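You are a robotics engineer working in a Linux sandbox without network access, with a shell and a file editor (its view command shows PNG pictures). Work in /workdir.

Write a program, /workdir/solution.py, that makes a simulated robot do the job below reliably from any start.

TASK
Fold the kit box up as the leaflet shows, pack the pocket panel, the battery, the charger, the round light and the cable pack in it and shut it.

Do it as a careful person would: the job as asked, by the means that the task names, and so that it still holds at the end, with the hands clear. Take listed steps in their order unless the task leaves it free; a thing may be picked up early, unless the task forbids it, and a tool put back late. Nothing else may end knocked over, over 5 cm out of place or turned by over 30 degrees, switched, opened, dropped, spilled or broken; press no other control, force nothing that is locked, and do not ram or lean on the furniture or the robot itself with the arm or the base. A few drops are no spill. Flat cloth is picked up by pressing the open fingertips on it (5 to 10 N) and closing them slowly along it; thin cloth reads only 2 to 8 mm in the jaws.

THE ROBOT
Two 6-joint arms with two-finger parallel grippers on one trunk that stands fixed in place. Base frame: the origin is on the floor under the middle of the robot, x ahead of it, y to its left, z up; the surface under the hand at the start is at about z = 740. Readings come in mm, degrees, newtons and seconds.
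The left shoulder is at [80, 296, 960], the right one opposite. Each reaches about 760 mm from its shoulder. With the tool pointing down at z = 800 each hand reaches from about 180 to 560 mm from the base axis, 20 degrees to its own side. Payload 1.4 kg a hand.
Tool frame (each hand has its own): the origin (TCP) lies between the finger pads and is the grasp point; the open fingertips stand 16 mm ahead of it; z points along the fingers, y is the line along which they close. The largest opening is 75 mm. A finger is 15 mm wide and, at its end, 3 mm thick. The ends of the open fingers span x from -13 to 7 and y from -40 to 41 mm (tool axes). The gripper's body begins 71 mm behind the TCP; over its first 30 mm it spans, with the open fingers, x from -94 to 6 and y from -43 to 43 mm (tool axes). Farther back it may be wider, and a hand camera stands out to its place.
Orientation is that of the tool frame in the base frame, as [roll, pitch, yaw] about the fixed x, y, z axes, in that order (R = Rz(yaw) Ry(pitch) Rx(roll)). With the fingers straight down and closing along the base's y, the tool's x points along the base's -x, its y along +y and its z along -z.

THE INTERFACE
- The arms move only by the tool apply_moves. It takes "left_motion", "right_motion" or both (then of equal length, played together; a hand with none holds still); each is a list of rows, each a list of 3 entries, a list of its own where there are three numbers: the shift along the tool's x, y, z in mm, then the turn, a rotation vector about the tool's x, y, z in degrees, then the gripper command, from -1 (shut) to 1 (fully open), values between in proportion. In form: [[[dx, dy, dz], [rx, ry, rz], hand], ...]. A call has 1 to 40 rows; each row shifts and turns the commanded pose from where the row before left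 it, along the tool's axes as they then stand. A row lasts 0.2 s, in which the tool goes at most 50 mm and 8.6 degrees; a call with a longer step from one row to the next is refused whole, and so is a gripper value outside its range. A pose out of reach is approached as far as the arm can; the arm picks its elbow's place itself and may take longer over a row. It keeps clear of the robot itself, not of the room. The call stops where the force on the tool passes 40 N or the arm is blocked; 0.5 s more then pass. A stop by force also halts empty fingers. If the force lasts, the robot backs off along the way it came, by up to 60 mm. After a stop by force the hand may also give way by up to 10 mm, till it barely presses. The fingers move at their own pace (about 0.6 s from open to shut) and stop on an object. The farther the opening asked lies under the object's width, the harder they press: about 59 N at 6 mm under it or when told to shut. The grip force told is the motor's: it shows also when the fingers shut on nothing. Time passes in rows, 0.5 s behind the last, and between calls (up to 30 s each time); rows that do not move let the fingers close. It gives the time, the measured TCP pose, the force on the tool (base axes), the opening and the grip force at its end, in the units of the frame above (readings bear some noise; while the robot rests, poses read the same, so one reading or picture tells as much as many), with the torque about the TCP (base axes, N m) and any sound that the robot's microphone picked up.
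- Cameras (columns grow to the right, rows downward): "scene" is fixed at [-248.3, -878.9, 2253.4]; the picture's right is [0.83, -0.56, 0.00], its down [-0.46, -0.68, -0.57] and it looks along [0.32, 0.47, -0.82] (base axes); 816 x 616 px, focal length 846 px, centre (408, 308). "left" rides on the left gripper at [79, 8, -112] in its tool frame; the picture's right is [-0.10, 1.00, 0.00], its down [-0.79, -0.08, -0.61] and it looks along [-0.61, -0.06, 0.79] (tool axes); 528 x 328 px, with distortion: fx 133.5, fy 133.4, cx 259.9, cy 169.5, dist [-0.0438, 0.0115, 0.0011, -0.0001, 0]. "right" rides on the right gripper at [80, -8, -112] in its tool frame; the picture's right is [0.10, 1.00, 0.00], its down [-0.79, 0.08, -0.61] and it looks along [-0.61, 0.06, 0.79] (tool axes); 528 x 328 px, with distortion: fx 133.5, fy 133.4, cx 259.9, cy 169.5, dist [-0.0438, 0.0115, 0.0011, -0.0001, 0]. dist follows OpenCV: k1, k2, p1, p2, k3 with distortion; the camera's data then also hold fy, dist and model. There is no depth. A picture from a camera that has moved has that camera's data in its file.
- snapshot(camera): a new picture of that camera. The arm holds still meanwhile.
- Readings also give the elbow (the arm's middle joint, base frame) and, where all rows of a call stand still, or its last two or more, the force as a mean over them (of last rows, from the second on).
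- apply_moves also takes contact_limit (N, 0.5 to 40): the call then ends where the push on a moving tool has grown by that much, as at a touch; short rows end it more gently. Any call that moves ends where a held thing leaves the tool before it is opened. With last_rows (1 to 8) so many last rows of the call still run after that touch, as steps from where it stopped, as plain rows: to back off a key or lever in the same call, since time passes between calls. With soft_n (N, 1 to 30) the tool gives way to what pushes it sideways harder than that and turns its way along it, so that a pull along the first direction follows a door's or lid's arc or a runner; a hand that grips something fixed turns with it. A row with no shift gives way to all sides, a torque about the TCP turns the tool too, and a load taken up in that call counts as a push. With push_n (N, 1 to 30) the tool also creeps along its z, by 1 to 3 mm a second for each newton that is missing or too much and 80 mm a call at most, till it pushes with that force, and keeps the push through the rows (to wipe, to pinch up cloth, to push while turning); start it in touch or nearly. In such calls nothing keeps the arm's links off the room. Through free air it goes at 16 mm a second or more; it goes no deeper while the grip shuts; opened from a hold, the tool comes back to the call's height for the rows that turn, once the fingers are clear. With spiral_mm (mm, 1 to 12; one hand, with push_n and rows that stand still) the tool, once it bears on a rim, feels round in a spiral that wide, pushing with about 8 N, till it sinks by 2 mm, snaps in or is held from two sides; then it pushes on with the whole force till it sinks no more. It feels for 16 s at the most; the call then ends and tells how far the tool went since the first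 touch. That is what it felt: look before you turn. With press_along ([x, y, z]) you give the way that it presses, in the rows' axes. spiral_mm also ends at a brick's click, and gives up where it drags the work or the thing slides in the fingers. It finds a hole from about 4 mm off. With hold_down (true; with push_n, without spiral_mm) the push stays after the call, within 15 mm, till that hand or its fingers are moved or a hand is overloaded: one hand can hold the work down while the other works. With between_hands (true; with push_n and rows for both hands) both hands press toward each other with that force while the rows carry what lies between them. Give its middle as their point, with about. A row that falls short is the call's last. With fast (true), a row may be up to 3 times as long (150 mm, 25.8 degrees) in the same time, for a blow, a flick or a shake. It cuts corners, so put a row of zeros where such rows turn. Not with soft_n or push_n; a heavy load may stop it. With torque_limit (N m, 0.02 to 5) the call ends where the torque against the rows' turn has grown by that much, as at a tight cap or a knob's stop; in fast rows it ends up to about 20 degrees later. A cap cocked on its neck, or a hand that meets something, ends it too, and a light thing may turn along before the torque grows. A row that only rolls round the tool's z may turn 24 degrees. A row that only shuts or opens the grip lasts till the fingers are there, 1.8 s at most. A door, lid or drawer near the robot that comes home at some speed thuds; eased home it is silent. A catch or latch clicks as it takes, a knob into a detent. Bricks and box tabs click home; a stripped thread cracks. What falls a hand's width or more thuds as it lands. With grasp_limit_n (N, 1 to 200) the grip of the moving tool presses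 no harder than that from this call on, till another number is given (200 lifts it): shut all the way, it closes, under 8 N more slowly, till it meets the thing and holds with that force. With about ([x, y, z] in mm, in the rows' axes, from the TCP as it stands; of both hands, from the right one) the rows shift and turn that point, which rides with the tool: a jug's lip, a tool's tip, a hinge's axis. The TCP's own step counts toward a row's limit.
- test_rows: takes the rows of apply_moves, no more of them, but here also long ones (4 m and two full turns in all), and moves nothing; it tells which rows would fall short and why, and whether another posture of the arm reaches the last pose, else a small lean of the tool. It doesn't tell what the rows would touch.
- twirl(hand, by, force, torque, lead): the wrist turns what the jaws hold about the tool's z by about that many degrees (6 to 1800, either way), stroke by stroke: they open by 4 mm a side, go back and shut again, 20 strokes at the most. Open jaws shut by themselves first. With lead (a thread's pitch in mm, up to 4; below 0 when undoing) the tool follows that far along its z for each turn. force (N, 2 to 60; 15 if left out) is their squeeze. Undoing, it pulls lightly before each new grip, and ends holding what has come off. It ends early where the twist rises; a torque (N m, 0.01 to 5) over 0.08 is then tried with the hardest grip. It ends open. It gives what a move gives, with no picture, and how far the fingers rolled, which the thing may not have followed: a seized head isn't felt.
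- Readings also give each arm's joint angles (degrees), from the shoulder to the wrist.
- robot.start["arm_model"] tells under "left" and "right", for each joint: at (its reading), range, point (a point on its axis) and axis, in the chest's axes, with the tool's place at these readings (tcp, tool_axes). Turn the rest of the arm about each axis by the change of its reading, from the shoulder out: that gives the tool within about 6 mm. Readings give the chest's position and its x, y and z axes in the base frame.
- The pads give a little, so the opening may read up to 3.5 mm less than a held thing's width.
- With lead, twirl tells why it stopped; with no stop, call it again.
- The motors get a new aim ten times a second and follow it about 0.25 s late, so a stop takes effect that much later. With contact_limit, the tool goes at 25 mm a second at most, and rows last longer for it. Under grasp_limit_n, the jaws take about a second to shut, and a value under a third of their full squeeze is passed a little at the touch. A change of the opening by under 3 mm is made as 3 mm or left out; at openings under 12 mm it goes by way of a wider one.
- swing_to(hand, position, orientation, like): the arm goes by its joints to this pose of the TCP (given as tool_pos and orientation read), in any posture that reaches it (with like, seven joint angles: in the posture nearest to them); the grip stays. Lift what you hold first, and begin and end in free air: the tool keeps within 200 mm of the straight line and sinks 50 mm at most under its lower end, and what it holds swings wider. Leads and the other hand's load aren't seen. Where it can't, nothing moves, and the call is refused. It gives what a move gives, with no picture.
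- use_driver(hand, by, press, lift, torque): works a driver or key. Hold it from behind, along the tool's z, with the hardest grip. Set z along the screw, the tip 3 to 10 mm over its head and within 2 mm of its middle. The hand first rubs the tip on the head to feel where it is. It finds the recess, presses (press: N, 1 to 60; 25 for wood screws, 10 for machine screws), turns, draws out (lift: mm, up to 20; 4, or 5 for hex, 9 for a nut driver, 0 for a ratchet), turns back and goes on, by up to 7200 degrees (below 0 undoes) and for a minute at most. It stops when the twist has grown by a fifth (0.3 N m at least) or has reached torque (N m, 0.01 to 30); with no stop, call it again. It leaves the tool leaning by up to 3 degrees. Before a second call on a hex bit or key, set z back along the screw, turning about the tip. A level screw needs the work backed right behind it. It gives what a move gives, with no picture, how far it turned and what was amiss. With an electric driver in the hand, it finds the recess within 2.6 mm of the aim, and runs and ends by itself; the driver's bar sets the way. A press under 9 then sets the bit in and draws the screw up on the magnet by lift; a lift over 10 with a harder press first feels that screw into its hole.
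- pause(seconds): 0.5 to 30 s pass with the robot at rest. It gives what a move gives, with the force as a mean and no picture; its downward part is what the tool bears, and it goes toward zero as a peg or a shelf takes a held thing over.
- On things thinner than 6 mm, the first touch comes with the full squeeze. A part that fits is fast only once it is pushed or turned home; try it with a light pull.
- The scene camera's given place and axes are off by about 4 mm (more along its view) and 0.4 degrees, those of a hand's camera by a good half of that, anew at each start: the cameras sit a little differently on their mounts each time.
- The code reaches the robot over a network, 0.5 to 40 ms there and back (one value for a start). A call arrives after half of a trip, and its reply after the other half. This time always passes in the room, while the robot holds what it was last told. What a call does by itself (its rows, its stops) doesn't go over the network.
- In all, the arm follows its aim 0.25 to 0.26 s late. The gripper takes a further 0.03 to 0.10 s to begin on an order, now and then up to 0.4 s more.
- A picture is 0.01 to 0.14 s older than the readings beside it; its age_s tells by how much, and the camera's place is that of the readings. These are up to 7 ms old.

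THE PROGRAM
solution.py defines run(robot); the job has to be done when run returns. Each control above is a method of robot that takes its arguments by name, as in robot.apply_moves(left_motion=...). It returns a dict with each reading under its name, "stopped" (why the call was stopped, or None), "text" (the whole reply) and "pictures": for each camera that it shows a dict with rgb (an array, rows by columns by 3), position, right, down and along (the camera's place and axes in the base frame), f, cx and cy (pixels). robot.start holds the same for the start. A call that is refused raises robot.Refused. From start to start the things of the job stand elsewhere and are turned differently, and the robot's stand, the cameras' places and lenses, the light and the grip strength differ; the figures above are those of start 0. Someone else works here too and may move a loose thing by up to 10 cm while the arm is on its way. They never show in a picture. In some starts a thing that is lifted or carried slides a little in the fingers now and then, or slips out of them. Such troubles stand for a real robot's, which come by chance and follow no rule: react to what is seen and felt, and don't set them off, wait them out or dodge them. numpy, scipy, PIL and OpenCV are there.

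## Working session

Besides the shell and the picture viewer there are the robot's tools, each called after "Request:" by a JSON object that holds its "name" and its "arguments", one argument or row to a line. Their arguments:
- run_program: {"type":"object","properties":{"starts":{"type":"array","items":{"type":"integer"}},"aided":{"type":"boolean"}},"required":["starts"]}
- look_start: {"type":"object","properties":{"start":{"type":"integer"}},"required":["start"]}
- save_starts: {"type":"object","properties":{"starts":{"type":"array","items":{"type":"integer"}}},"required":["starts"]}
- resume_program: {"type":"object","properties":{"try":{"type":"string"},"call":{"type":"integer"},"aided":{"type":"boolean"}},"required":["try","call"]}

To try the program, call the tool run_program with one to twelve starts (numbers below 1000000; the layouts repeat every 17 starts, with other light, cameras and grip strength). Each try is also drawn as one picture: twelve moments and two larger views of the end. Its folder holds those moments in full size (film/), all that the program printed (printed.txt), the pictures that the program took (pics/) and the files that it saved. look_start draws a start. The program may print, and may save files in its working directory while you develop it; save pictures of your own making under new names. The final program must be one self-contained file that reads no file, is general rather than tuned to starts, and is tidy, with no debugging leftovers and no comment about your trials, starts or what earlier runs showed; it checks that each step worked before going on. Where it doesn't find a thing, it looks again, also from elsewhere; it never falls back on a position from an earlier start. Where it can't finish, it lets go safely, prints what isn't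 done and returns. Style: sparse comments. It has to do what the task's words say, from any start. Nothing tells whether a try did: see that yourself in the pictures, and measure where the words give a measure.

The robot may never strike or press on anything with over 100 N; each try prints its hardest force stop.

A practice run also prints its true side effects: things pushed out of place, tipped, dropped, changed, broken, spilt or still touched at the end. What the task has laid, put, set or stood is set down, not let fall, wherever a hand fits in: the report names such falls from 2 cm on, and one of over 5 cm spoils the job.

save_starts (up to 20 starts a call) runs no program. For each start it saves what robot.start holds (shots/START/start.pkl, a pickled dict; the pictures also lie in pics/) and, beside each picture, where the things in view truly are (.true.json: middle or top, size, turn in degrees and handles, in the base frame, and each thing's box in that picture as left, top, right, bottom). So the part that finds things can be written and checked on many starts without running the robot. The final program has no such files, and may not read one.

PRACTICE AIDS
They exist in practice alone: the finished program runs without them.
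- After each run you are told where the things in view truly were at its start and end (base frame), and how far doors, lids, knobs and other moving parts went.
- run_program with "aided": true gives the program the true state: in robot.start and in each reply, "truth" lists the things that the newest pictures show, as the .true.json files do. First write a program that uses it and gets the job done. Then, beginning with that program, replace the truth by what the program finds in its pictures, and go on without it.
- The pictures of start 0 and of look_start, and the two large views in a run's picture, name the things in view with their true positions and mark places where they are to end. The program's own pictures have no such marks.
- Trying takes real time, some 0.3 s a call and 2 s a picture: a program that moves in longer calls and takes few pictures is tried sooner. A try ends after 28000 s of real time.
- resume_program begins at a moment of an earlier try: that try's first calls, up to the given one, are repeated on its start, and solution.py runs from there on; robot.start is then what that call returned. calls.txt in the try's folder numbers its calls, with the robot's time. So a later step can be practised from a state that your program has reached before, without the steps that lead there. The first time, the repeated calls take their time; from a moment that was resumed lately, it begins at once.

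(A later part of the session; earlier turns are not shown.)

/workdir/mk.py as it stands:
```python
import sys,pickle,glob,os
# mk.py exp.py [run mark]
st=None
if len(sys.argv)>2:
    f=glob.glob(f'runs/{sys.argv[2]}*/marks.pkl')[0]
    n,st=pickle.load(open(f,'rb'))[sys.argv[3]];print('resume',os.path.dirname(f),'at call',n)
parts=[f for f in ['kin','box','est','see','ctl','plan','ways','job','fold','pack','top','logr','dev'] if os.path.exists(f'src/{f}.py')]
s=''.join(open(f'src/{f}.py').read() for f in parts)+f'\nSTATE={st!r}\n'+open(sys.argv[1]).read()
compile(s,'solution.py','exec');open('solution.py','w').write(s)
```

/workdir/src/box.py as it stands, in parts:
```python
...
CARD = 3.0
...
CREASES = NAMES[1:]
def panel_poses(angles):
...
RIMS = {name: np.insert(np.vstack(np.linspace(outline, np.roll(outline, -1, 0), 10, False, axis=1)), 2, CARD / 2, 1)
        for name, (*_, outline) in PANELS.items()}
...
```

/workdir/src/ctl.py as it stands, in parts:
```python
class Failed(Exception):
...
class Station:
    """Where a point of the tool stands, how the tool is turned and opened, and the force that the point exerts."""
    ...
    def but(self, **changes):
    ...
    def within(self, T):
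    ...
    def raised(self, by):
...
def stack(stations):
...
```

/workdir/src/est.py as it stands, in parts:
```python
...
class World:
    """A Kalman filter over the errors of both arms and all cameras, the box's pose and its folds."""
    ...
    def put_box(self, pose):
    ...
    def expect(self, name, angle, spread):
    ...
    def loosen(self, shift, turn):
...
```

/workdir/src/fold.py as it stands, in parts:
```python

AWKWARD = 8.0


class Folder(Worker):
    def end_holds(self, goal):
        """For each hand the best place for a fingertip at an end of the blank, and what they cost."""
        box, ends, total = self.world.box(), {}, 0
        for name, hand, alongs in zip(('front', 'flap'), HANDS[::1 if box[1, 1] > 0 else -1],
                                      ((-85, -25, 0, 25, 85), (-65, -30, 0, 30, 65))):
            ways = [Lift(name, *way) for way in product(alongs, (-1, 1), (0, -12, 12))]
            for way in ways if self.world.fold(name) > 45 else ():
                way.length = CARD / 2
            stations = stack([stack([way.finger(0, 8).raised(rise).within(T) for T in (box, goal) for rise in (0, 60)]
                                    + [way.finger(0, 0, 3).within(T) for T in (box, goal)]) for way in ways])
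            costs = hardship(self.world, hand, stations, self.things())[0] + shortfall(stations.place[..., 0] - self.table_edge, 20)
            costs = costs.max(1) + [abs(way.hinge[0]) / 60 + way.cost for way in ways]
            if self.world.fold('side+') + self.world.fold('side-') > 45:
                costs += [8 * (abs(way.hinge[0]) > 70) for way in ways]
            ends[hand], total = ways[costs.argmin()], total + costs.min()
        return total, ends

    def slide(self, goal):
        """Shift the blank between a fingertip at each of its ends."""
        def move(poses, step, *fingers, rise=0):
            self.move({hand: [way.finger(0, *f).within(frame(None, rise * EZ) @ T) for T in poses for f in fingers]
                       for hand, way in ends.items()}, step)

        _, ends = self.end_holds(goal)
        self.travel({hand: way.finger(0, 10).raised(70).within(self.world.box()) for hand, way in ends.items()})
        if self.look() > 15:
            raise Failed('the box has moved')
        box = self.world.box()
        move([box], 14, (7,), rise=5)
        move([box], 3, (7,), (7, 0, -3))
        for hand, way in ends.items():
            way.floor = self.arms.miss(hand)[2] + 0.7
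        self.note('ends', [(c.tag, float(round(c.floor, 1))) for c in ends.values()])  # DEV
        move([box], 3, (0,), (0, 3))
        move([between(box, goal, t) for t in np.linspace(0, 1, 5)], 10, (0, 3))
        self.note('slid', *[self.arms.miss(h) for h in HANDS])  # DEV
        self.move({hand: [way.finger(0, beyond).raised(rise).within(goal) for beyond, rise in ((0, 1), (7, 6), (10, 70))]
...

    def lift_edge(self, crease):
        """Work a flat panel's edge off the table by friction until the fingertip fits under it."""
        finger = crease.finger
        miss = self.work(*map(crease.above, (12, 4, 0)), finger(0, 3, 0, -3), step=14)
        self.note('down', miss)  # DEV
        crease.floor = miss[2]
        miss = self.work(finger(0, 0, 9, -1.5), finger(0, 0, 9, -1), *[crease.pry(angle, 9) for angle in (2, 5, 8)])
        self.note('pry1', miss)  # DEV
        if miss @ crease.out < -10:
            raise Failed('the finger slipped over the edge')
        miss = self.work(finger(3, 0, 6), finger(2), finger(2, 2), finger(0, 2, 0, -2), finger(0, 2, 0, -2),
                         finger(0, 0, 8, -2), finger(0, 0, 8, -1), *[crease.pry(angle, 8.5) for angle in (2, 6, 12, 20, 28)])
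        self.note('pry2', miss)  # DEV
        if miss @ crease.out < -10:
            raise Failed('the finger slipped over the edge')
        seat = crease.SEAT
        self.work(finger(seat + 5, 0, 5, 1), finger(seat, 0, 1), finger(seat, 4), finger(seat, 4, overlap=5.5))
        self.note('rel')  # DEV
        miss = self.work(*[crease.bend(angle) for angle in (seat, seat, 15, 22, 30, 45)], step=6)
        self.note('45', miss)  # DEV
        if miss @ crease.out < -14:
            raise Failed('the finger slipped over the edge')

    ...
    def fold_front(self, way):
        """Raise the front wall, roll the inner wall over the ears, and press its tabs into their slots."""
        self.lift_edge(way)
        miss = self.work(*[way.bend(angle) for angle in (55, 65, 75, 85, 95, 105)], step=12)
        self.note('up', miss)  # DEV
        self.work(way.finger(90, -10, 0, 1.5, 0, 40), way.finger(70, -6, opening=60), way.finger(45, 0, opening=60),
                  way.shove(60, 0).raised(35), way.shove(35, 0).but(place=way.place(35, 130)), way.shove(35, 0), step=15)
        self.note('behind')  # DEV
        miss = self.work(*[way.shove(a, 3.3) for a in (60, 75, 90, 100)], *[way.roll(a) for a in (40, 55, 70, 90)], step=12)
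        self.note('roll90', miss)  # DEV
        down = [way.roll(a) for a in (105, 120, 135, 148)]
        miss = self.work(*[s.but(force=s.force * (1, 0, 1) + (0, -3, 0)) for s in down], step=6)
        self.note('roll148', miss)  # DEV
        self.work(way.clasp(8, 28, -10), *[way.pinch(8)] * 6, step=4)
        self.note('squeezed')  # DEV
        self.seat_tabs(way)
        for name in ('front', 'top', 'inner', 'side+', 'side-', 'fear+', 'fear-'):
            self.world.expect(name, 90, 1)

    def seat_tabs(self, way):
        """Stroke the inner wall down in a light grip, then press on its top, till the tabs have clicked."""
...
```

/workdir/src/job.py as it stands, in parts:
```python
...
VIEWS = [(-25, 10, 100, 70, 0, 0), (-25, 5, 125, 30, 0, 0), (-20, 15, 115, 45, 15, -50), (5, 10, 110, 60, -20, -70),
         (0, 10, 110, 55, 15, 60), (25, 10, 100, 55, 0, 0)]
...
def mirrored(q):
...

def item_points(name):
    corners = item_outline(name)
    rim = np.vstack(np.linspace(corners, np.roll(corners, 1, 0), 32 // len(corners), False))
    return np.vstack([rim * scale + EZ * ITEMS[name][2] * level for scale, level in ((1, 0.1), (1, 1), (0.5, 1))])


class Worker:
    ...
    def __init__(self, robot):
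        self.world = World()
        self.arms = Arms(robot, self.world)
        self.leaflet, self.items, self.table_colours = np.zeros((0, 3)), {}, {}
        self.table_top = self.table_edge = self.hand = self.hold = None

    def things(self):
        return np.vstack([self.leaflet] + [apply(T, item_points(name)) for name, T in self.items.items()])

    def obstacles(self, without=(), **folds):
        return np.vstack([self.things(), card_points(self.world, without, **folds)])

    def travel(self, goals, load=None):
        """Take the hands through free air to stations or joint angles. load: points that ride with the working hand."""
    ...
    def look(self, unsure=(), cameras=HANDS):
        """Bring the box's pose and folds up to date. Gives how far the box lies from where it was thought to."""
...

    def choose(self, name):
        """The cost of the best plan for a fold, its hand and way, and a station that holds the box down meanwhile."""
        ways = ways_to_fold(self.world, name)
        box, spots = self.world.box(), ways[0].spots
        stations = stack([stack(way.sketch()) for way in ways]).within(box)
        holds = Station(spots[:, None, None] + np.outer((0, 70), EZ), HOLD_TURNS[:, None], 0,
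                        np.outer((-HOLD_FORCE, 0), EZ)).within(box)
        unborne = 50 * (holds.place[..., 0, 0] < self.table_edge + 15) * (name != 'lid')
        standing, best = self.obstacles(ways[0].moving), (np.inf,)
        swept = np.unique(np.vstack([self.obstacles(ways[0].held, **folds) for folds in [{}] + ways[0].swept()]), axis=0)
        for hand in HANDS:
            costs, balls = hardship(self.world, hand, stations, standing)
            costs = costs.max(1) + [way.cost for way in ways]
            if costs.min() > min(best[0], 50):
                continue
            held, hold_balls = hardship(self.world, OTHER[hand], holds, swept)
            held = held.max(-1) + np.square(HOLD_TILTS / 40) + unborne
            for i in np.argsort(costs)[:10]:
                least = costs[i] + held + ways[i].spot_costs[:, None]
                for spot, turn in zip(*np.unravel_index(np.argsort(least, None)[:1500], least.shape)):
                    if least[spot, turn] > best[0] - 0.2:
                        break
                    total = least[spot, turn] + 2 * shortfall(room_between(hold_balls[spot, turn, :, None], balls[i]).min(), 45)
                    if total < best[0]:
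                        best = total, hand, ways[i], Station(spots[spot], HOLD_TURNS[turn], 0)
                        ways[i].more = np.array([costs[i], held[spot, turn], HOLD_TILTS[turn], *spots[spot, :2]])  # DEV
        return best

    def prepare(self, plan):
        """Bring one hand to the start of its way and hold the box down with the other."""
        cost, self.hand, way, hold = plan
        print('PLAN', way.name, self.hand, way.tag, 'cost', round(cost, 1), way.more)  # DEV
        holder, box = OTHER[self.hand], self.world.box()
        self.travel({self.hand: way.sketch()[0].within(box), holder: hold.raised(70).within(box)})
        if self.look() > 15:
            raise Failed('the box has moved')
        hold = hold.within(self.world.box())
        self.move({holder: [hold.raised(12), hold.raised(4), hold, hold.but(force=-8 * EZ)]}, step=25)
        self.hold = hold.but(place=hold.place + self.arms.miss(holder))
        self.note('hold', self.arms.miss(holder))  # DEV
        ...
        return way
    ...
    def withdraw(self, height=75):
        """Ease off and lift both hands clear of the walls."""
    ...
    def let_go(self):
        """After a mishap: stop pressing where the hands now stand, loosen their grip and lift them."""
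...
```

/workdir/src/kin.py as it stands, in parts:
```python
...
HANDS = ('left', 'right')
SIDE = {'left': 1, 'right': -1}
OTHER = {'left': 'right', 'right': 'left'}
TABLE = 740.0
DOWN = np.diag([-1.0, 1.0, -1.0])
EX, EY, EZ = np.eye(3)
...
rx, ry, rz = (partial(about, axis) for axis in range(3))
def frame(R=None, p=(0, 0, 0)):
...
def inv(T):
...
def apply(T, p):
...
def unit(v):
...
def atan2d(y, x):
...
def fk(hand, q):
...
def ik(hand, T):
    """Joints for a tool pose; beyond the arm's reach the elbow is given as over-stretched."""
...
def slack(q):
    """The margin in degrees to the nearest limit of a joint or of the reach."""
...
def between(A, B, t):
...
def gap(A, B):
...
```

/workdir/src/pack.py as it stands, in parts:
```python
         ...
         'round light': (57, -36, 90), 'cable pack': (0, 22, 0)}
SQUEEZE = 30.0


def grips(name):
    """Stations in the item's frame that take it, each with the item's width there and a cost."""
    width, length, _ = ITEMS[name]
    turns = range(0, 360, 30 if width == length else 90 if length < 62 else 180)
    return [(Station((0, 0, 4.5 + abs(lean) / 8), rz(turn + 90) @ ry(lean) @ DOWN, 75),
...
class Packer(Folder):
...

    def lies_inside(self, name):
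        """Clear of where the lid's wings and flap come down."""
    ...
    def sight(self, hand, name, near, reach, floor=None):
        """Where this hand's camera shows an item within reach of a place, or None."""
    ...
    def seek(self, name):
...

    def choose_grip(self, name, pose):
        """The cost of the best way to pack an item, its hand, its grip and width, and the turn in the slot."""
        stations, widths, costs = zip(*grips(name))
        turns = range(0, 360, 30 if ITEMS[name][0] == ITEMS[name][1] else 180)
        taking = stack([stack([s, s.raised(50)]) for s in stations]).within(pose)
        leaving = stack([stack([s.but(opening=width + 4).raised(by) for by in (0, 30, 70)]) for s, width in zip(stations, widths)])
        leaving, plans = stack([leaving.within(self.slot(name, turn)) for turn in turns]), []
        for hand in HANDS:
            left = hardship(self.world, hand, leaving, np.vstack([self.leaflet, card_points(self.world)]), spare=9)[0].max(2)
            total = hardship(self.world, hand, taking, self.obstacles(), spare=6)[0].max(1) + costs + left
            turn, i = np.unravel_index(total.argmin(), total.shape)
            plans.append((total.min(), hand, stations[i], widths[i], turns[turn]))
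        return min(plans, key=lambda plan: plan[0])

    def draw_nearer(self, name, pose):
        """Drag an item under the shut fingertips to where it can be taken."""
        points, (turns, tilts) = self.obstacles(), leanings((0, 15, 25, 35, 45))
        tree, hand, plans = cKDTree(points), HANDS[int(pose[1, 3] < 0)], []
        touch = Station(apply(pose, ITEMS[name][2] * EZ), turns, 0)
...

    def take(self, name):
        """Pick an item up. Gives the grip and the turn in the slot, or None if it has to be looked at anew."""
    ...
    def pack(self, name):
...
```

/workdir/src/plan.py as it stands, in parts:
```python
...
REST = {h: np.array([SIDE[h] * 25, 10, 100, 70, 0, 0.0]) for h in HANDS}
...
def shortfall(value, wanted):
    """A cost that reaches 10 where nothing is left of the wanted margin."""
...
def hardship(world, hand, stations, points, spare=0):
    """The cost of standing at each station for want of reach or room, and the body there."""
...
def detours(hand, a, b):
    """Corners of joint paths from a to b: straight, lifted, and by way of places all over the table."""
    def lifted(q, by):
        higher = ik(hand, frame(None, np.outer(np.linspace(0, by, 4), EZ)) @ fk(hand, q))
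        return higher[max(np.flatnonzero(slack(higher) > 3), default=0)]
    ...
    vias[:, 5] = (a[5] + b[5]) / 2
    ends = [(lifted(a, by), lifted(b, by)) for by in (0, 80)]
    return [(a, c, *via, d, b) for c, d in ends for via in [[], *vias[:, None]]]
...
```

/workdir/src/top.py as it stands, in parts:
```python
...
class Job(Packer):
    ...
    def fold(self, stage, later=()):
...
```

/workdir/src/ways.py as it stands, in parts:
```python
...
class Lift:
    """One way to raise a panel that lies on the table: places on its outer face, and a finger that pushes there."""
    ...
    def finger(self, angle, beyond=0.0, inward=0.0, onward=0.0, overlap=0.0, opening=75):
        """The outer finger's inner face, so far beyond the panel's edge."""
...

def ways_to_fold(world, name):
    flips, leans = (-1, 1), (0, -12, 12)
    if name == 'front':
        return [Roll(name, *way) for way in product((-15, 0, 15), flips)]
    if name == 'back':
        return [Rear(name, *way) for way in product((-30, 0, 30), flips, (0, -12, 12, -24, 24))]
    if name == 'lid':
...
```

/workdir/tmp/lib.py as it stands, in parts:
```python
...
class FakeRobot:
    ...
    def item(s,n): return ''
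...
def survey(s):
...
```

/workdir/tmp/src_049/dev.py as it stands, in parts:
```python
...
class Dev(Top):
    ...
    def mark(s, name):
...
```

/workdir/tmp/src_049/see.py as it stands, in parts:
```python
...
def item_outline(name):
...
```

```bash
cd /workdir && cat src/logr.py src/dev.py && cat tmp/lib.py tmp/dry.py dry.sh show.sh sh2.sh; ls exp | tail -5; cat exp/s1.py
```

```text
import pickle, time
np.set_printoptions(precision=1, suppress=True, linewidth=200)
class Logged:
    def __init__(s, robot):
        s.r = robot; s.start = robot.start; s.Refused = robot.Refused
        s.log = [('start', {}, s.strip(robot.start))]; s.n = 0; s.t0 = time.time()
        s.truth = {t['name']: t for t in robot.start.get('truth', [])}; s.fresh = set(s.truth)
    def strip(s, r):
        r = dict(r); r['pictures'] = {k: {a: b for a, b in v.items() if a != 'rgb'} for k, v in r.get('pictures', {}).items()}
        return r
    def __getattr__(s, name):
        def f(**kw):
            r = getattr(s.r, name)(**kw); s.n += 1
            s.log.append((name, kw, s.strip(r)))
            s.fresh = set()
            for t in r.get('truth', []): s.truth[t['name']] = t; s.fresh.add(t['name'])
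            return r
        return f
    def save(s):
        pickle.dump(s.log, open('log.pkl', 'wb')); print('real', round(time.time() - s.t0), 'cpu', round(time.process_time()))
    def state(s):
        if not s.truth: return ''
        b = s.truth['kit box']
        return f"#{s.n} b{b['centre'][0]:.0f},{b['centre'][1]:.0f},{wrap(b['yaw'] + 180):.0f}{' TILT%d' % b['tilt'] if b['tilt'] else ''} " + ' '.join(''.join(w[0] for w in n.split()[2:]).replace('bw','BW').replace('fw','FW') + f"={s.truth[n]['now']:.0f}" for n in sorted(s.truth) if 'now' in s.truth[n] and s.changed(n))
    def item(s, n):
        t = s.truth.get(n) if n in s.fresh else None
        return f"true {t['centre']} {t['yaw']}{' TILT%d' % t['tilt'] if t['tilt'] else ''}" if t else ''
    told = {}
    def changed(s, n):
        if abs(s.truth[n]['now'] - s.told.get(n, 0)) < 1.3: return False
        s.told[n] = s.truth[n]['now']; return True


import base64, zlib, traceback
def _note(j, tag, *more, est=False):
    r = j.arms.robot; a = j.arms; w = j.world; extra = ''
    if est:
        extra = f"| est {w.x[World.BOX][[0, 1, 5]]} " + ' '.join(f"{n}={w.fold(n):.0f}~{np.sqrt(w.P[68 + i, 68 + i]):.0f}" for i, n in enumerate(CREASES) if abs(w.fold(n)) > 1.5)
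    elif j.hand: extra = f"F {a.force(j.hand) @ w.box()[:3, :3]} w{a.width(j.hand):.0f}"
    print(f"{a.reply['clock']:.0f}s", tag, *more, r.state(), extra, *[f'[{k}]' for k in ('click', 'thud', 'crack') if k in a.reply['text']])
Worker.note = _note
Top = globals().get('Job', globals().get('Packer', Folder))
class Dev(Top):
    def __init__(s, robot):
        super().__init__(robot); s.r = robot; s.marks = {}
        if STATE:
            d = pickle.loads(zlib.decompress(base64.b64decode(STATE)))
            un = lambda v: Station(**v['ST']) if isinstance(v, dict) and 'ST' in v else v
            s.world.x, s.world.P, s.arms.command, s.arms.opening, s.arms.settled, robot.n = d[:6]
            s.arms.station = {h: un(v) for h, v in d[6].items()}
            vars(s).update({k: un(v) for k, v in d[7].items()})
    def mark(s, name):
        en = lambda v: {'ST': vars(v)} if isinstance(v, Station) else v
        d = (s.world.x, s.world.P, s.arms.command, s.arms.opening, s.arms.settled, s.r.n, {h: en(v) for h, v in s.arms.station.items()},
             {k: en(v) for k, v in vars(s).items() if k not in ('world', 'arms', 'r', 'marks')})
        s.marks[name] = (s.r.n, base64.b64encode(zlib.compress(pickle.dumps(d))).decode())
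        print('MARK', name, s.r.n)
    def truebox(s):
        b = s.r.truth['kit box']; return np.array([*b['centre'][:2], 0, 0, 0, wrap(b['yaw'] + 180)])
    def truecal(s):
        w = s.world
        s.travel(REST)
        w.reset(World.BOX, s.truebox(), [.3, .3, 0, 0, 0, .3])
        s.look('scene')
        c = apply(w.box(), (0, -75, 0))
        for side, pitch, roll, z in [(0, 0, 0, 130), (25, -20, 80, 90), (0, -30, -80, 90), (30, 10, -60, 60), (-15, 0, 70, 60), (0, -35, 0, 60)]:
            goals = {}
            for h in HANDS:
                k = SIDE[h]; p = c + w.box()[:3, 1] * np.sign(w.box()[1, 1]) * k * 170 + (0, 0, z)
                q = ik(h, frame(rz(atan2d(p[1] - 300 * k, p[0] - 60)) @ ry(pitch) @ rx(-k * side) @ rz(-k * roll) @ DOWN, p))
                if slack(q) > 5: goals[h] = q
            if goals: s.travel(goals); print([w.absorb(s.arms.picture(h)) for h in goals], end=' ')
        s.mark('cal')
    def snap(s, *cams):
        for c in cams or ('scene', 'left', 'right'): s.arms.picture(c)
def run(robot):
    import sys; keep = sys.stdout; sys.stdout = open('out.txt', 'w')
    robot = Logged(robot); d = Dev(robot)
    try: main(d)
    except Failed as e: print('FAILED', e, [f.name for f in traceback.extract_tb(e.__traceback__)][2:])
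    except Exception: print(traceback.format_exc()[-700:])
    finally: robot.save(); pickle.dump(d.marks, open('marks.pkl', 'wb')); sys.stdout.close(); sys.stdout = keep
import pickle,glob,json,sys,os,time
for f in ['kin','box','est','see','ctl','plan','ways','job','fold','pack','top']:
    if os.path.exists(f'/workdir/src/{f}.py'): exec(compile(open(f'/workdir/src/{f}.py').read(),f'/workdir/src/{f}.py','exec'))
np.set_printoptions(precision=1,suppress=True,linewidth=200)
def truth(s):
    t=json.load(open(glob.glob(f'/workdir/shots/{s}/pics/*scene.true.json')[0]))
    return {x['name']:x for x in t['things']}
def start(s): return pickle.load(open(f'/workdir/shots/{s}/start.pkl','rb'))
def truebox(s):
    b=truth(s)['kit box'];return frame(rz(b['yaw']+180),(*b['centre'][:2],740))
class FakeRobot:
    """ideal arms, no pictures"""
    Refused=RuntimeError
    def __init__(s,st):
        s.start=start(st);s.T={h:read_pose(s.start,h) for h in HANDS};s.w={h:75 for h in HANDS};s.log=[(0,0,{})];s.n=0;s.t=0
    def reply(s):
        r={'heard':'click','text':'','stopped':None,'clock':s.t}
        for h in HANDS:
            r[h+'_tool_pos']=s.T[h][:3,3];r[h+'_orientation']=Rotation.from_matrix(s.T[h][:3,:3]).as_euler('xyz',degrees=True);r[h+'_grip_width']=s.w[h];r[h+'_ft_force']=[0,0,0]
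        return r
    def item(s,n): return ''
    def pause(s,seconds): s.t+=seconds;return s.reply()
    def apply_moves(s,fast=False,**k):
        n=0
        for h in HANDS:
            for d,r,g in k.get(h+'_motion',[]):
                assert np.linalg.norm(d)<=50*(1+2*fast) and np.linalg.norm(r)<=8.6*(1+2*fast),(d,r)
                s.T[h]=s.T[h]@frame(rot(r),d);s.w[h]=(g+1)*37.5;n=len(k[h+'_motion'])
        s.t+=n*.2+.5;s.n+=1
        return s.reply()
def fake(cls,x,y,yaw):
    j=cls(FakeRobot(3));j.world.x[World.BOX]=x,y,0,0,0,yaw
    j.look=lambda *a,**k:0;j.mark=lambda n:0;j.note=lambda *a,**k:0;j.arms.miss=lambda h:np.zeros(3)
    return j
def survey(s):
    out,tr=pickle.load(open(glob.glob(f'/workdir/runs/05[01]_start{s+17}/survey.pkl')[0],'rb'))
    return [Picture(*o[:3]) for o in out]
def sheet(ims,cols,out='tmp/m.png'):
    H=max(i.shape[0] for i in ims);W=max(i.shape[1] for i in ims)
    o=np.zeros((H*((len(ims)+cols-1)//cols),W*cols,3),'u1')
    for k,i in enumerate(ims): o[k//cols*H:k//cols*H+i.shape[0],k%cols*W:k%cols*W+i.shape[1]]=np.clip(i,0,255)
    cv2.imwrite(out,o[...,::-1])
def surveyed(s):
    P=survey(s);P=[P[-1]]+P[:2]+P[3:13];w=World();w.x,w.P=pickle.load(open('/workdir/tmp/worlds.pkl','rb'))[s];return w,P
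import os;os.environ['OMP_NUM_THREADS']=os.environ['OPENBLAS_NUM_THREADS']='1'
exec(open('tmp/lib.py').read())
import io,contextlib,re,traceback
from multiprocessing import Pool
S=pickle.load(open('tmp/surr.pkl','rb'));WW=pickle.load(open('tmp/worlds.pkl','rb'))
def f(s):
    j=fake(Job,0,0,0);j.world.x[:68]=WW[s][0][:68];j.table_top,j.leaflet,j.table_colours,j.items=S[s];j.table_edge=MAP[j.table_top][:,0].min()
    where=dict(j.items)
    def sight(hand,name,near,reach,floor=None):
        if reach==50:return None
        if reach==60:return j.slot(name)
        return frame(where[name][:3,:3],near)
    j.sight=sight;w0=j.arms.width;j.arms.width=lambda h:max(w0(h),40*(j.world.fold('back')>20))
    b=io.StringIO();t=time.process_time()
    def stop():raise KeyError
    j.let_go=stop
    with contextlib.redirect_stdout(b):
        try:j.do()
        except KeyError:pass
        except Exception:print(traceback.format_exc()[-600:])
    o=b.getvalue()
    o=re.sub(r'PLAN (\S+) (.).* cost (\S+)\.\d .*',r'\1:\2\3',o);o=re.sub(r'GRIP (....).* (.)(eft|ight) (\d+)\.\d (\d+).*',r'\1:\2\4',o)
    return f'{s} [{time.process_time()-t:.0f}s sim {j.arms.robot.t:.0f}] '+o.replace('\n',' ')
if __name__=='__main__':
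    for o in Pool(2).imap(f,eval(sys.argv[1])):print(o,flush=True)
timeout 578 python3 tmp/dry.py "$1" | sed -E 's/ +/ /g; s/\.([] ])/\1/g; s/side/s/g; s/fear/f/g; s/bear/b/g; s/wing/w/g'
grep -v -E "s hold |s held |s down |s rel |MARK${2:+|$2}" runs/$1*/out.txt | grep -v -E "look.*,-?[0-9]+  \|" | sed -E 's/\| est .*//' | cut -c1-170
cat runs/$1*/out.txt | sed -E 's/(front|top|inner|side.|.ear.|wing.)=[0-9]+~[0-9]+ ?//g' | cut -c1-${2:-160}
f5.py
s1.py
snap.py
t1.py
t2.py
def main(d):
    M=np.array([-1,1,1,1,-1,-1]);out=[]
    for k,q in enumerate([(-25,10,100,70,0,0),(-25,5,125,30,0,0),(-20,15,115,45,15,-50),(5,10,110,60,-20,-70),(15,10,110,60,15,60),(25,10,100,70,0,0),(80,0,100,70,0,-80)]):
        q=np.array(q,float);d.travel({'left':q,'right':q*M})
        for c in HANDS+(('scene',) if k in(0,6) else ()):
            p=d.arms.picture(c);out.append((c,p.data,p.q,p.opening))
    pickle.dump((out,d.r.truth),open('survey.pkl','wb'))
```

```bash
cd /workdir && mkdir -p tmp/src_051 && cp src/*.py tmp/src_051/ && python3 - <<'E'
import re
def sub(f,a,b,n=1):
    s=open(f).read(); assert s.count(a)>=1,(f,a); open(f,'w').write(s.replace(a,b) if n==0 else s.replace(a,b,n))
sub('src/plan.py',"for by in (0, 80)]","for by in (0, 80, 180)]")
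sub('src/plan.py',"np.linspace(0, by, 4)","np.linspace(0, by, 7)")
sub('src/ways.py','''def ways_to_fold(world, name):
    flips, leans = (-1, 1), (0, -12, 12)
''','''# x, y and the direction of its width for each item in the box as the robot faces it, with room for the fingers.
SLOTS = {'pocket panel': (26, -41, 90), 'battery': (-62, -33, 0), 'charger': (59, 33, 0),
         'round light': (-56, 41, 0), 'cable pack': (4, 33, 0)}


def slot(world, name):
    x, y, yaw = SLOTS[name]
    return frame(rz(180 * (world.box()[1, 1] < 0)), (0, -2, CARD)) @ frame(rz(yaw), (x, y, 0))


class Grip:
    """One way to hold an item."""

    def __init__(self, world, name, around, lean):
        width, length, _ = ITEMS[name]
        self.slot, self.lean, self.width = slot(world, name), lean, length if around % 180 else width
        self.station = Station((0, 0, 4.5 + abs(lean) / 8), rz(around + 90) @ ry(lean) @ DOWN, 75)
        self.cost = abs(lean) / 9 + (self.width - width) / 15

    def sketch(self):
        return [self.station.but(opening=self.width + 4).raised(by).within(self.slot) for by in (0, 30, 70)]


def ways_for(world, name):
    flips, leans = (-1, 1), (0, -12, 12)
    if name in ITEMS:
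        width, length, _ = ITEMS[name]
        arounds = range(0, 360, 30 if width == length else 90 if length < 62 else 180)
        return [Grip(world, name, *way) for way in product(arounds, (*leans, -24, 24))]
''')
sub('src/ways.py',"flips, (0, -12, 12, -24, 24))]","flips, (*leans, -24, 24))]")
for f in ('src/job.py','src/fold.py'): sub(f,'ways_to_fold','ways_for',0)
s=open('src/fold.py').read()
i=s.index('    def lift_edge')
open('src/fold.py','w').write('\n\nclass Folder(Mover):\n'+s[i:])
open('src/move.py','w').write('''

AWKWARD = 8.0


class Mover(Worker):
    """Shifts the box on the table to where the hands can work on it."""

    def end_holds(self, goal):
        """For each hand the best place for a fingertip at an end of the blank, and what they cost."""
        box, ends, total = self.world.box(), {}, 0
        for name, hand, alongs in zip(('front', 'flap'), HANDS[::1 if box[1, 1] > 0 else -1],
                                      ((-85, -25, 0, 25, 85), (-65, -30, 0, 30, 65))):
            ways = [Lift(name, *way) for way in product(alongs, (-1, 1), (0, -12, 12))]
            stations = stack([stack([way.finger(0, 8).raised(rise).within(T) for T in (box, goal) for rise in (0, 60)]
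                                    + [way.finger(0, 0, 3).within(T) for T in (box, goal)]) for way in ways])
            costs = hardship(self.world, hand, stations, self.things())[0] + shortfall(stations.place[..., 0] - self.table_edge, 20)
            costs = costs.max(1) + [abs(way.hinge[0]) / 60 + way.cost for way in ways]
            if self.world.fold('side+') + self.world.fold('side-') > 45:
                costs += [8 * (abs(way.hinge[0]) > 70) for way in ways]
            ends[hand], total = ways[costs.argmin()], total + costs.min() + 100 * (self.world.fold(name) > 4)
        return total, ends

    def slide(self, ends, goal):
        """Shift the blank between a fingertip at each of its ends."""
        def move(poses, step, *fingers, rise=0):
            self.move({hand: [way.finger(0, *f).within(frame(None, rise * EZ) @ T) for T in poses for f in fingers]
                       for hand, way in ends.items()}, step)

        self.approach({hand: way.finger(0, 10).raised(70) for hand, way in ends.items()})
        box = self.world.box()
        move([box], 14, (7,), rise=5)
        move([box], 3, (7,), (7, 0, -3))
        for hand, way in ends.items():
            way.floor = self.arms.miss(hand)[2] + 0.7
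        self.note('ends', [(c.tag, float(round(c.floor, 1))) for c in ends.values()])  # DEV
        move([box], 3, (0,), (0, 3))
        move([between(box, goal, t) for t in np.linspace(0, 1, 5)], 10, (0, 3))
        self.note('slid', *[self.arms.miss(h) for h in HANDS])  # DEV
        self.move({hand: [way.finger(0, beyond).raised(rise).within(goal) for beyond, rise in ((0, 1), (7, 6), (10, 70))]
                   for hand, way in ends.items()})

    def wall_hold(self, goal):
        """The best hand and grip on the front wall, and what they cost."""
        ways = list(product((-30, 0, 30), (0, 180), (0, -15, 15)))
        grips = [Station((along, 88, 32), ry(lean) @ rz(flip) @ DOWN, 38) for along, flip, lean in ways]
        stations = stack([stack([grip.raised(rise).within(T) for T in (self.world.box(), goal) for rise in (0, 50)])
                          for grip in grips])
        costs = [hardship(self.world, hand, stations, self.things())[0].max(1) for hand in HANDS] + abs(np.array(ways)) @ (0.02, 0, 0.1)
        costs[int(goal[1, 1] > 0)] += 15  # this arm would reach over the lid
        hand, i = np.unravel_index(costs.argmin(), costs.shape)
        return costs.min(), (HANDS[hand], grips[i])

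    def tow(self, hold, goal):
        """Shift the box by its front wall."""
        hand, grip = hold
        self.approach({hand: grip.raised(50)})
        box, shut = self.world.box(), grip.but(opening=0)
        self.move({hand: [s.within(box) for s in [grip.raised(35), grip] + [shut] * 6]}, grasp_limit_n=20)
        self.move({hand: [shut.raised(1.5).within(between(box, goal, t)) for t in np.linspace(0, 1, 5)]}, 10)
        self.move({hand: [s.within(goal) for s in [shut] + [grip] * 4 + [grip.raised(50)]]}, grasp_limit_n=200)

    def free_places(self):
        """Poses to which the box can be slid without meeting anything, and where the table bears it."""
        box, things = self.world.box(), cKDTree(self.things())
        facing = np.sign(box[1, 1])
        x, y, yaw = np.mgrid[250:461:14, -70:211:28, -32:33:8].reshape(3, -1)
        poses = frame(rz(yaw + 90 - 90 * facing), np.c_[x, facing * y, 0 * x + TABLE])
        rim = np.vstack([apply(T, RIMS[name]) for name, T in panel_poses(self.world.x[World.FOLDS]).items()])

        def room(T):
            points = apply(T, rim)
            return min(things.query(points, distance_upper_bound=20)[0].min(), (points[rim[:, 2] > 40, 0] - 162).min(initial=20))

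        least = min(room(box) - 1, 6)
        return [T for T in poses if apply(T, [(0, 0, 0), (0, -230, 0)])[:, 0].min() > self.table_edge + 85
                and room(T) > 12 and all(room(between(box, T, t)) > least for t in (0.15, 0.35, 0.55, 0.8))]

    def good_places(self, stages):
        """Poses of the box, in the order of how far the hands get there with the steps of these stages."""
        world, poses = deepcopy(self.world), [self.world.box(), *self.free_places()]
        merit = np.array([10.0] + [-np.dot(gap(poses[0], T), (0.02, 0.1)) for T in poses[1:]])
        alive = np.arange(len(poses))
        for stage in stages:
            worst = np.zeros(len(alive))
            for name in stage if len(alive) else ():
                ways = [way for way in ways_for(world, name) if way.cost < 3]
                stations = stack([stack(way.sketch()) for way in ways])
                stations = stack([stations.within(poses[i]) for i in alive])
                costs = [hardship(world, hand, stations, self.things())[0].max(2) + [way.cost for way in ways]
                         for hand in ([nearer_hand(self.items[name])] if name in self.items else HANDS)]
                costs = np.min(costs, (0, 2))
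                merit[alive] += np.maximum(2 * AWKWARD - costs, 0) * (0.4 if name in ITEMS else 1)
                worst = np.maximum(worst, costs)
            for name in set(stage) & set(CREASES):
                world.expect(name, 37 if name == 'back' else 90, 1)
            alive = alive[worst < 1.5 * AWKWARD]
            alive = alive[np.argsort(-merit[alive])[:120]]
        return [poses[i] for i in np.argsort(-merit) if merit[i] > 0]

    def relocate(self, stages, cost_of):
        """Shift the box to where the next step and many later ones are easy. False if it is best left."""
        holds, shift = (self.wall_hold, self.tow) if self.locked else (self.end_holds, self.slide)
        trial, best = copy(self), (45, self.world.box())
        trial.world = deepcopy(self.world)
        for pose in islice((T for T in self.good_places(stages) if holds(T)[0] < 25), 8):
            trial.world.put_box(pose)
            best = min(best, (cost_of(trial), pose), key=lambda pair: pair[0])
            if best[0] < AWKWARD:
                break
        goal = best[1]
        print('PLACE', round(best[0]), np.r_[goal[:2, 3], atan2d(goal[1, 0], goal[0, 0])].round())  # DEV
        if np.dot(gap(self.world.box(), goal), (1, 3)) < 6:
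            return False
        shift(holds(goal)[1], goal)
        self.world.put_box(goal)
        self.world.loosen(10, 2)
        self.look(cameras=(*HANDS, 'scene'))
        return True
''')
sub('mk.py',"'job','fold'","'job','move','fold'"); sub('tmp/lib.py',"'job','fold'","'job','move','fold'")
sub('src/job.py','''        holder, box = OTHER[self.hand], self.world.box()
        self.travel({self.hand: way.sketch()[0].within(box), holder: hold.raised(70).within(box)})
        if self.look() > 15:
            raise Failed('the box has moved')
''','''        holder = OTHER[self.hand]
        self.approach({self.hand: way.sketch()[0], holder: hold.raised(70)})
''')
sub('src/job.py','''    def choose(self, name):''','''    def approach(self, stations):
        """Take the hands to stations given in the box's frame, or else to rest, and see where the box is."""
        self.travel({**REST, **{hand: s.within(self.world.box()) for hand, s in stations.items()}})
        if self.look() > 15:
            raise Failed('the box has moved')

    def choose(self, name):''')
sub('src/job.py','''def item_points(name):''','''def nearer_hand(pose):
    return HANDS[int(pose[1, 3] < 0)]


def item_points(name):''')
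sub('src/job.py','''        self.table_top = self.table_edge = self.hand = self.hold = None
''','''        self.table_top = self.table_edge = self.hand = self.hold = None
        self.locked, self.packed = False, set()
''')
sub('src/fold.py','''        self.seat_tabs(way)
''','''        self.seat_tabs(way)
        self.locked = True
''')
s=open('src/pack.py').read()
s=s[s.index('SQUEEZE'):]
s='\n\nSQUEEZE = 30.0\n\n\nclass Packer(Folder):\n'+s[s.index('    def lies_inside'):]
open('src/pack.py','w').write(s)
def block(f,start,end,new):
    s=open(f).read(); i=s.index(start); j=s.index(end,i) if end else len(s); open(f,'w').write(s[:i]+new+s[j:])
block('src/pack.py','    def lies_inside','    def sight','''    def check_packed(self, name):
        """An item is packed when it lies near its slot, clear of where the lid's wings and flap come down."""
        pose = inv(self.world.box()) @ self.items[name]
        x, y, _ = apply(pose, item_outline(name)).T
        if abs(x).max() < 90 and y.min() > -88 and y.max() < 75 and gap(pose, slot(self.world, name))[0] < 12:
            self.packed.add(name)
            del self.items[name]

''')
block('src/pack.py','    def choose_grip','    def draw_nearer','''    def choose_grip(self, name, pose):
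        """The cost of the best way to pack an item, its hand, and its grip as it takes and as it leaves the item."""
        grips, plans = ways_for(self.world, name), []
        pairs = [[a.cost if (a.lean, a.width) == (b.lean, b.width) else np.inf for b in grips] for a in grips]
        taking = stack([stack([grip.station, grip.station.raised(50)]) for grip in grips]).within(pose)
        leaving = stack([stack(grip.sketch()) for grip in grips]).within(self.world.box())
        for hand in HANDS:
            taken = hardship(self.world, hand, taking, self.obstacles([name]), spare=6)[0].max(1)
            left = hardship(self.world, hand, leaving, self.obstacles(ITEMS), spare=9)[0].max(1)
            total = taken[:, None] + left + pairs + 4 * (hand != nearer_hand(pose))
            i, j = np.unravel_index(total.argmin(), total.shape)
            plans.append((total.min(), hand, grips[i], grips[j], left.min()))
        return min(plans, key=lambda plan: plan[0])

''')
sub('src/pack.py',"points, (turns, tilts) = self.obstacles(), leanings","points, (turns, tilts) = self.obstacles([name]), leanings")
sub('src/pack.py',"HANDS[int(pose[1, 3] < 0)]","nearer_hand(pose)")
sub('src/pack.py',"def draw_nearer(self, name, pose):","def draw_nearer(self, name):")
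sub('src/pack.py',"        points, (turns, tilts)","        pose, points, (turns, tilts)")
sub('src/pack.py',"= self.obstacles([name]), leanings","= self.items[name], self.obstacles([name]), leanings")
sub('src/job.py','''    def things(self):
        return np.vstack([self.leaflet] + [apply(T, item_points(name)) for name, T in self.items.items()])''','''    def things(self, without=()):
        items = [apply(T, item_points(name)) for name, T in self.items.items() if name not in without]
        return np.vstack([self.leaflet, *items])''')
sub('src/job.py',"np.vstack([self.things(), card_points","np.vstack([self.things(without), card_points")
block('src/pack.py','    def take(',None,'''    def take(self, name, grip):
        """Pick an item up. False if it is not where it was thought to be."""
        hand, pose = self.hand, self.items[name]
        self.travel({**REST, hand: grip.raised(50).within(pose)})
        seen = self.sight(hand, name, self.items.pop(name)[:3, 3], 140)
        if seen is None:
            return False
        like = np.arange(0, 360, 1 if ITEMS[name][0] == ITEMS[name][1] else 180)
        seen = min(seen @ frame(rz(like)), key=lambda T: gap(T, pose)[1])
        if np.max(np.divide(gap(seen, pose), (20, 12))) > 1:
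            self.items[name] = seen
            return False
        around = grip.within(seen)
        self.move({hand: [around.raised(40), around.raised(20), around, around]}, 10)
        self.note('around', self.arms.miss(hand))  # DEV
        if self.arms.miss(hand)[2] > 7:
            raise Failed(f'a finger came down on the {name}')
        shut = around.but(opening=0)
        self.move({hand: [shut] * 6 + [shut.raised(8), shut.raised(35)]}, grasp_limit_n=SQUEEZE)
        self.note('lifted', self.arms.miss(hand))  # DEV
        if self.arms.width(hand) < 10:
            raise Failed(f'the {name} is not in the hand')
        return True

    def stow(self, name, grip):
        hand, grip, place = self.hand, grip.but(opening=0), slot(self.world, name)
        self.travel({hand: grip.raised(70).within(self.world.box() @ place)}, apply(inv(grip.pose()), item_points(name)))
        self.world.loosen(1, 0.3)
        if self.look() > 15:
            return self.stow(name, grip)
        held = self.arms.pose(hand) @ inv(grip.pose())
        seen = self.sight(hand, name, held[:3, 3], 50, held[2, 3] - TABLE)
        if seen is not None:
            along = unit(np.cross(grip.R[:, 1], EZ))
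            slid = np.clip(apply(inv(held), seen[:3, 3]) @ along, -30, 30)
            print('slid', round(slid, 1))  # DEV
            grip = grip.but(place=grip.place - along * slid * (abs(slid) > 3))
        down = grip.within(self.world.box() @ place)
        self.move({hand: [down.raised(66), down.raised(24)]}, 14)
        miss = self.arms.miss(hand)
        down = down.but(place=down.place - np.clip(miss, -5, 5))
        self.move({hand: [down.raised(22), down.raised(4), down, down.but(force=-3 * EZ)]}, 6)
        self.note('laid', miss, self.arms.miss(hand))  # DEV
        down = down.raised(max(self.arms.miss(hand)[2] - 1, 0)).but(opening=self.arms.width(hand) + 8)
        self.move({hand: [down] * 5 + [down.raised(20), down.raised(70), *[down.raised(70).but(opening=75)] * 2]}, grasp_limit_n=200)
        seen = self.sight(hand, name, down.place, 60)
        if seen is not None:
            self.items[name] = seen
''')
open('src/top.py','w').write('''

STAGES = (('side+', 'side-'), ('fear+', 'fear-', 'bear+', 'bear-'), ('front',), ('wing+', 'wing-'), ('flap',), ('back',),
          tuple(ITEMS), ('lid',))
# The least angle at which a fold that is let go counts as made.
ENOUGH = {'side': 82, 'fear': 72, 'bear': 80, 'wing': 84, 'flap': 45, 'back': 22, 'lid': 86}


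class Job(Packer):
    def done(self, name):
        if name in ITEMS:
            return name in self.packed
        return self.locked if name == 'front' else self.world.fold(name) >= ENOUGH[name[:4]]

    def plan(self, names):
        plans = []
        for name in names:
            plans.append(self.choose(name))
            if plans[-1][0] < AWKWARD:
                break
        return min(plans, key=lambda plan: plan[0])

    def fold_next(self, names, later):
        def relocate():
            return self.relocate([names, *later], lambda trial: trial.plan(names)[0])

        if self.world.x[World.FOLDS].max() < 10:
            relocate()
        plan = self.plan(names)
        for _ in range(3):
            if plan[0] < 1.5 * AWKWARD or not relocate():
                break
            plan = self.plan(names)
        if plan[0] > 45:
            raise Failed('the hands find no room')
        way = self.prepare(plan)
        {Lift: self.fold_flat, Sweep: self.fold_ear, Roll: self.fold_front, Rear: self.fold_back, Shut: self.fold_lid}[type(way)](way)
        self.withdraw()
        self.look([way.name])
        self.mark(way.name)  # DEV

    def pack_next(self, names, later):
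        name = names[0]
        if name not in self.items:
            self.seek(name)
        else:
            pose = self.items[name]
            cost, self.hand, taking, leaving, cramped = self.choose_grip(name, pose)
            print('GRIP', name, self.hand, round(cost, 1), taking.width, taking.lean)  # DEV
            if cost < 25:
                if self.take(name, taking.station):
                    self.stow(name, leaving.station)
            elif cramped < 20 or not self.relocate([names, *later], lambda trial: trial.choose_grip(name, pose)[-1]):
                self.draw_nearer(name)
        if name in self.items:
            self.check_packed(name)
        self.mark(name)  # DEV

    def complete(self, stage, later):
        step, tries = (self.pack_next, 30) if stage[0] in ITEMS else (self.fold_next, 2 * len(stage) + 2)
        while names := [name for name in stage if not self.done(name)]:
            if not tries:
                raise Failed('a step keeps failing')
            tries -= 1
            try:
                step(names, later)
            except Failed as trouble:
                print(f'Trying again, as {trouble}.')
                self.let_go()
                self.travel(mirrored(VIEWS[0]))
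                self.look([name for name in names if name in CREASES], (*HANDS, 'scene'))

    def do(self):
        if self.table_top is None:  # DEV
            self.survey()
            self.mark('cal')  # DEV
        for k, stage in enumerate(STAGES):
            self.complete(stage, STAGES[k + 1:])
        self.travel(REST)
''')
sub('tmp/dry.py',"return j.slot(name)","return j.world.box()@slot(j.world,name)")
open('tmp/ed.py','w').write('''
def sub(f,a,b,n=1):
    f=f if '/' in f or '.' in f else f'src/{f}.py'
    s=open(f).read(); assert s.count(a)>=1,(f,a); assert n==0 or s.count(a)==1,('many',f,a); open(f,'w').write(s.replace(a,b))
def block(f,start,end,new):
    f=f if '/' in f or '.' in f else f'src/{f}.py'
    s=open(f).read(); i=s.index(start); j=s.index(end,i+1) if end else len(s); open(f,'w').write(s[:i]+new+s[j:])
''')
E
sh dry.sh "[0,2,6,3,8,5,9,13]"
```

```text
0 [64s sim 464] PLACE 4 [366 105 -28] s+:r3 s-:l3 f+:l0 f-:l0 b+:r0 b-:r2 front:l0 w+:r6 PLACE 2 [362 182 0] w-:l1 flap:r0 back:r3 pock:r4 route right True 26 -3 [497 -54 868] route cost 24.1 batt:r3 char:l1 roun:l0 cabl:l0 lid:r0 
2 [66s sim 470] PLACE 1 [390 98 0] s+:l1 s-:r3 f+:l0 f-:l1 b+:r2 b-:r1 front:l0 w+:r0 w-:l5 flap:r0 back:r2 pock:r160 DRAG right 5.6 [-103.9 60 0 ] pock:r2 route right True 22 2 [ 463 -133 965] route cost 10.3 batt:r2 route right True 25 -2 [ 457 -174 910] route cost 20.9 char:l8 roun:l0 cabl:l0 lid:r0 
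6 [58s sim 470] PLACE 2 [ 390 -210 -156] s+:r1 s-:r8 f+:r0 f-:r2 b+:l2 b-:l2 front:r0 w-:l4 PLACE 5 [ 404 -126 -172] w+:l5 flap:l0 back:l3 pock:r3 batt:r2 char:l5 route left True 23 -2 [501 54 910] route cost 19.5 roun:l0 cabl:l4 lid:l0 route left False 5 -11 [465 72 881] route cost 54.8 
3 [52s sim 457] PLACE 2 [417 105 -3] s+:l1 s-:r4 f+:l0 f-:l0 b+:r4 b-:r1 front:l0 w+:r1 w-:l4 flap:r0 back:r3 pock:r82 DRAG right 4.2 [-40 -69.3 0 ] pock:r2 route right True 25 -2 [ 531 -135 892] route cost 20.2 batt:r3 route right True 14 -2 [ 284 -164 937] route cost 19.3 char:l6 roun:l0 cabl:l0 lid:r0 
8 [61s sim 456] PLACE 7 [390 70 -8] s+:l6 s-:r4 f+:l0 f-:l0 b+:r2 b-:r0 front:l0 w+:r1 w-:r8 flap:r0 back:r3 pock:r1 route right True 14 2 [ 512 -121 905] route cost 9.4 batt:r7 char:l1 roun:l0 cabl:l0 lid:r0 
5 [95s sim 487] PLACE 6 [307 -6 3] s+:l6 PLACE 7 [362 70 -8] s-:r7 f+:l2 f-:l1 b+:r2 b-:r0 front:l0 PLACE 2 [348 70 -8] w+:r1 PLACE 6 [362 70 0] w-:l6 flap:r0 back:r2 pock:r1 route right True 21 2 [ 440 -195 967] route cost 11.7 batt:r4 char:l130 DRAG left 3.3 [103.9 -60 0 ] char:l1 roun:l0 cabl:l0 lid:r0 
9 [75s sim 476] PLACE 1 [390 98 0] s+:l1 s-:r3 f+:l0 f-:l1 b+:r2 b-:r1 front:l0 w+:r0 w-:l4 flap:r0 back:r2 pock:r129 DRAG right 5.2 [-80 0 0] pock:r2 route right True 19 0 [517 -52 911] route cost 13.7 batt:r2 route right True 11 -2 [ 340 -159 953] route cost 21.6 char:l3 roun:l0 cabl:l84 DRAG left 3.8 [-120 0 0] cabl:l1 lid:r0 
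13 [52s sim 456] PLACE 4 [390 70 0] s+:l3 s-:r3 f+:l0 f-:l0 b+:r2 b-:r1 front:l0 w+:r0 w-:l5 flap:r0 back:r2 pock:r2 batt:r2 route right True 22 -3 [ 404 -150 946] route cost 21.6 char:l1 roun:l0 cabl:l1 lid:r0 
```

```bash
cd /workdir && python3 - <<'E'
exec(open('tmp/ed.py').read())
block('plan','def detours','def route_options','''def detours(hand, a, b):
    """Corners of joint paths from a to b: straight, lifted, and by way of places all over the table."""
    def lifted(q):
        higher = ik(hand, frame(None, np.outer(np.linspace(0, 80, 5), EZ)) @ fk(hand, q))
        return higher[max(np.flatnonzero(slack(higher) > 3), default=0)]

    yaw, reach, height = np.mgrid[-75:76:15, 250:501:80, 90:291:100].reshape(3, -1)
    places = rz(yaw)[..., 0] * reach[:, None] + np.outer(TABLE + height, EZ) + (60, 300 * SIDE[hand], 0)
    vias = ik(hand, frame(rz(yaw) @ ry((height - 70) / 7) @ DOWN, places))
    vias = np.vstack([vias[slack(vias) > 3], REST[hand]])
    vias[:, 5] = (a[5] + b[5]) / 2
    c, d = lifted(a), lifted(b)
    hoists = [(0, -up, bend, 0, 0, 0) for up, bend in ((0, 0), (10, 0), (20, 0), (28, 0), (30, 25))]
    return ([(a, *via, b) for via in [[], *vias[:, None]]] + [(a, c, via, d, b) for via in vias]
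            + [(a, c, c + i, d + j, d, b) for i, j in product(hoists, hoists) if min(slack(c + i), slack(d + j)) > 0])


''')
E
sh dry.sh "[0,2,6,3,9,13,1,4,7,10]"
```

```text
0 [76s sim 458] PLACE 4 [366 105 -28] s+:r3 s-:l3 f+:l0 f-:l0 b+:r0 b-:r2 front:l0 w+:r6 PLACE 2 [362 182 0] w-:l1 flap:r0 back:r3 pock:r4 batt:r3 char:l1 roun:l0 cabl:l0 lid:r0 
2 [65s sim 462] PLACE 1 [390 98 0] s+:l1 s-:r3 f+:l0 f-:l1 b+:r2 b-:r1 front:l0 w+:r0 w-:l5 flap:r0 back:r2 pock:r160 DRAG right 5.6 [-103.9 60 0 ] pock:r2 batt:r2 char:l8 roun:l0 cabl:l0 lid:r0 
6 [60s sim 470] PLACE 2 [ 390 -210 -156] s+:r1 s-:r8 f+:r0 f-:r2 b+:l2 b-:l2 front:r0 w-:l4 PLACE 5 [ 404 -126 -172] w+:l5 flap:l0 back:l3 pock:r3 batt:r2 char:l5 roun:l0 cabl:l4 lid:l0 route left False 5 -11 [465 72 881] route cost 54.8 
3 [46s sim 450] PLACE 2 [417 105 -3] s+:l1 s-:r4 f+:l0 f-:l0 b+:r4 b-:r1 front:l0 w+:r1 w-:l4 flap:r0 back:r3 pock:r82 DRAG right 4.2 [-40 -69.3 0 ] pock:r2 batt:r3 char:l6 roun:l0 cabl:l0 lid:r0 
9 [61s sim 477] PLACE 1 [390 98 0] s+:l1 s-:r3 f+:l0 f-:l1 b+:r2 b-:r1 front:l0 w+:r0 w-:l4 flap:r0 back:r2 pock:r129 DRAG right 5.2 [-80 0 0] pock:r2 batt:r2 char:l3 roun:l0 cabl:l84 DRAG left 3.8 [-120 0 0] cabl:l1 lid:r0 
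13 [55s sim 457] PLACE 4 [390 70 0] s+:l3 s-:r3 f+:l0 f-:l0 b+:r2 b-:r1 front:l0 w+:r0 w-:l5 flap:r0 back:r2 pock:r2 batt:r2 char:l1 roun:l0 cabl:l1 lid:r0 
1 [105s sim 475] PLACE 1 [404 70 0] s+:l0 s-:r3 f+:l0 f-:l0 b+:r2 b-:r1 front:l0 w+:r1 w-:r4 flap:r0 back:r2 pock:r252 DRAG right 6.4 [-120 0 0] pock:r2 batt:r3 char:l89 DRAG left 5.0 [-120 0 0] char:l1 roun:l0 cabl:l2 lid:r0 
4 [75s sim 453] PLACE 2 [348 -14 16] s+:l2 s-:r5 f+:l0 f-:l2 b+:r0 b-:r2 front:l0 w+:r5 w-:r2 flap:r0 back:r6 pock:r0 batt:r2 char:l1 roun:l0 cabl:l0 lid:r2 
7 [79s sim 463] PLACE 2 [390 70 0] s+:l1 s-:r3 f+:l0 f-:l0 b+:r2 b-:r1 front:l0 w+:r0 w-:l4 flap:r0 back:r2 pock:r82 DRAG right 3.8 [-103.9 60 0 ] pock:r1 batt:r2 char:l1 roun:l2 cabl:l0 lid:r0 
10 [78s sim 451] PLACE 4 [371 -11 13] s+:l4 s-:l2 f+:l0 f-:l0 b+:r1 b-:r1 front:l0 w-:r5 w+:r9 flap:r0 back:r4 pock:r0 batt:r2 char:l68 DRAG left 2.7 [80 0 0] char:l1 roun:l0 cabl:l0 lid:r2 
```

```bash
cd /workdir && printf 'def main(d):\n    d.do()\n' > exp/all.py && python3 mk.py exp/all.py
```

```text
(no output)
```

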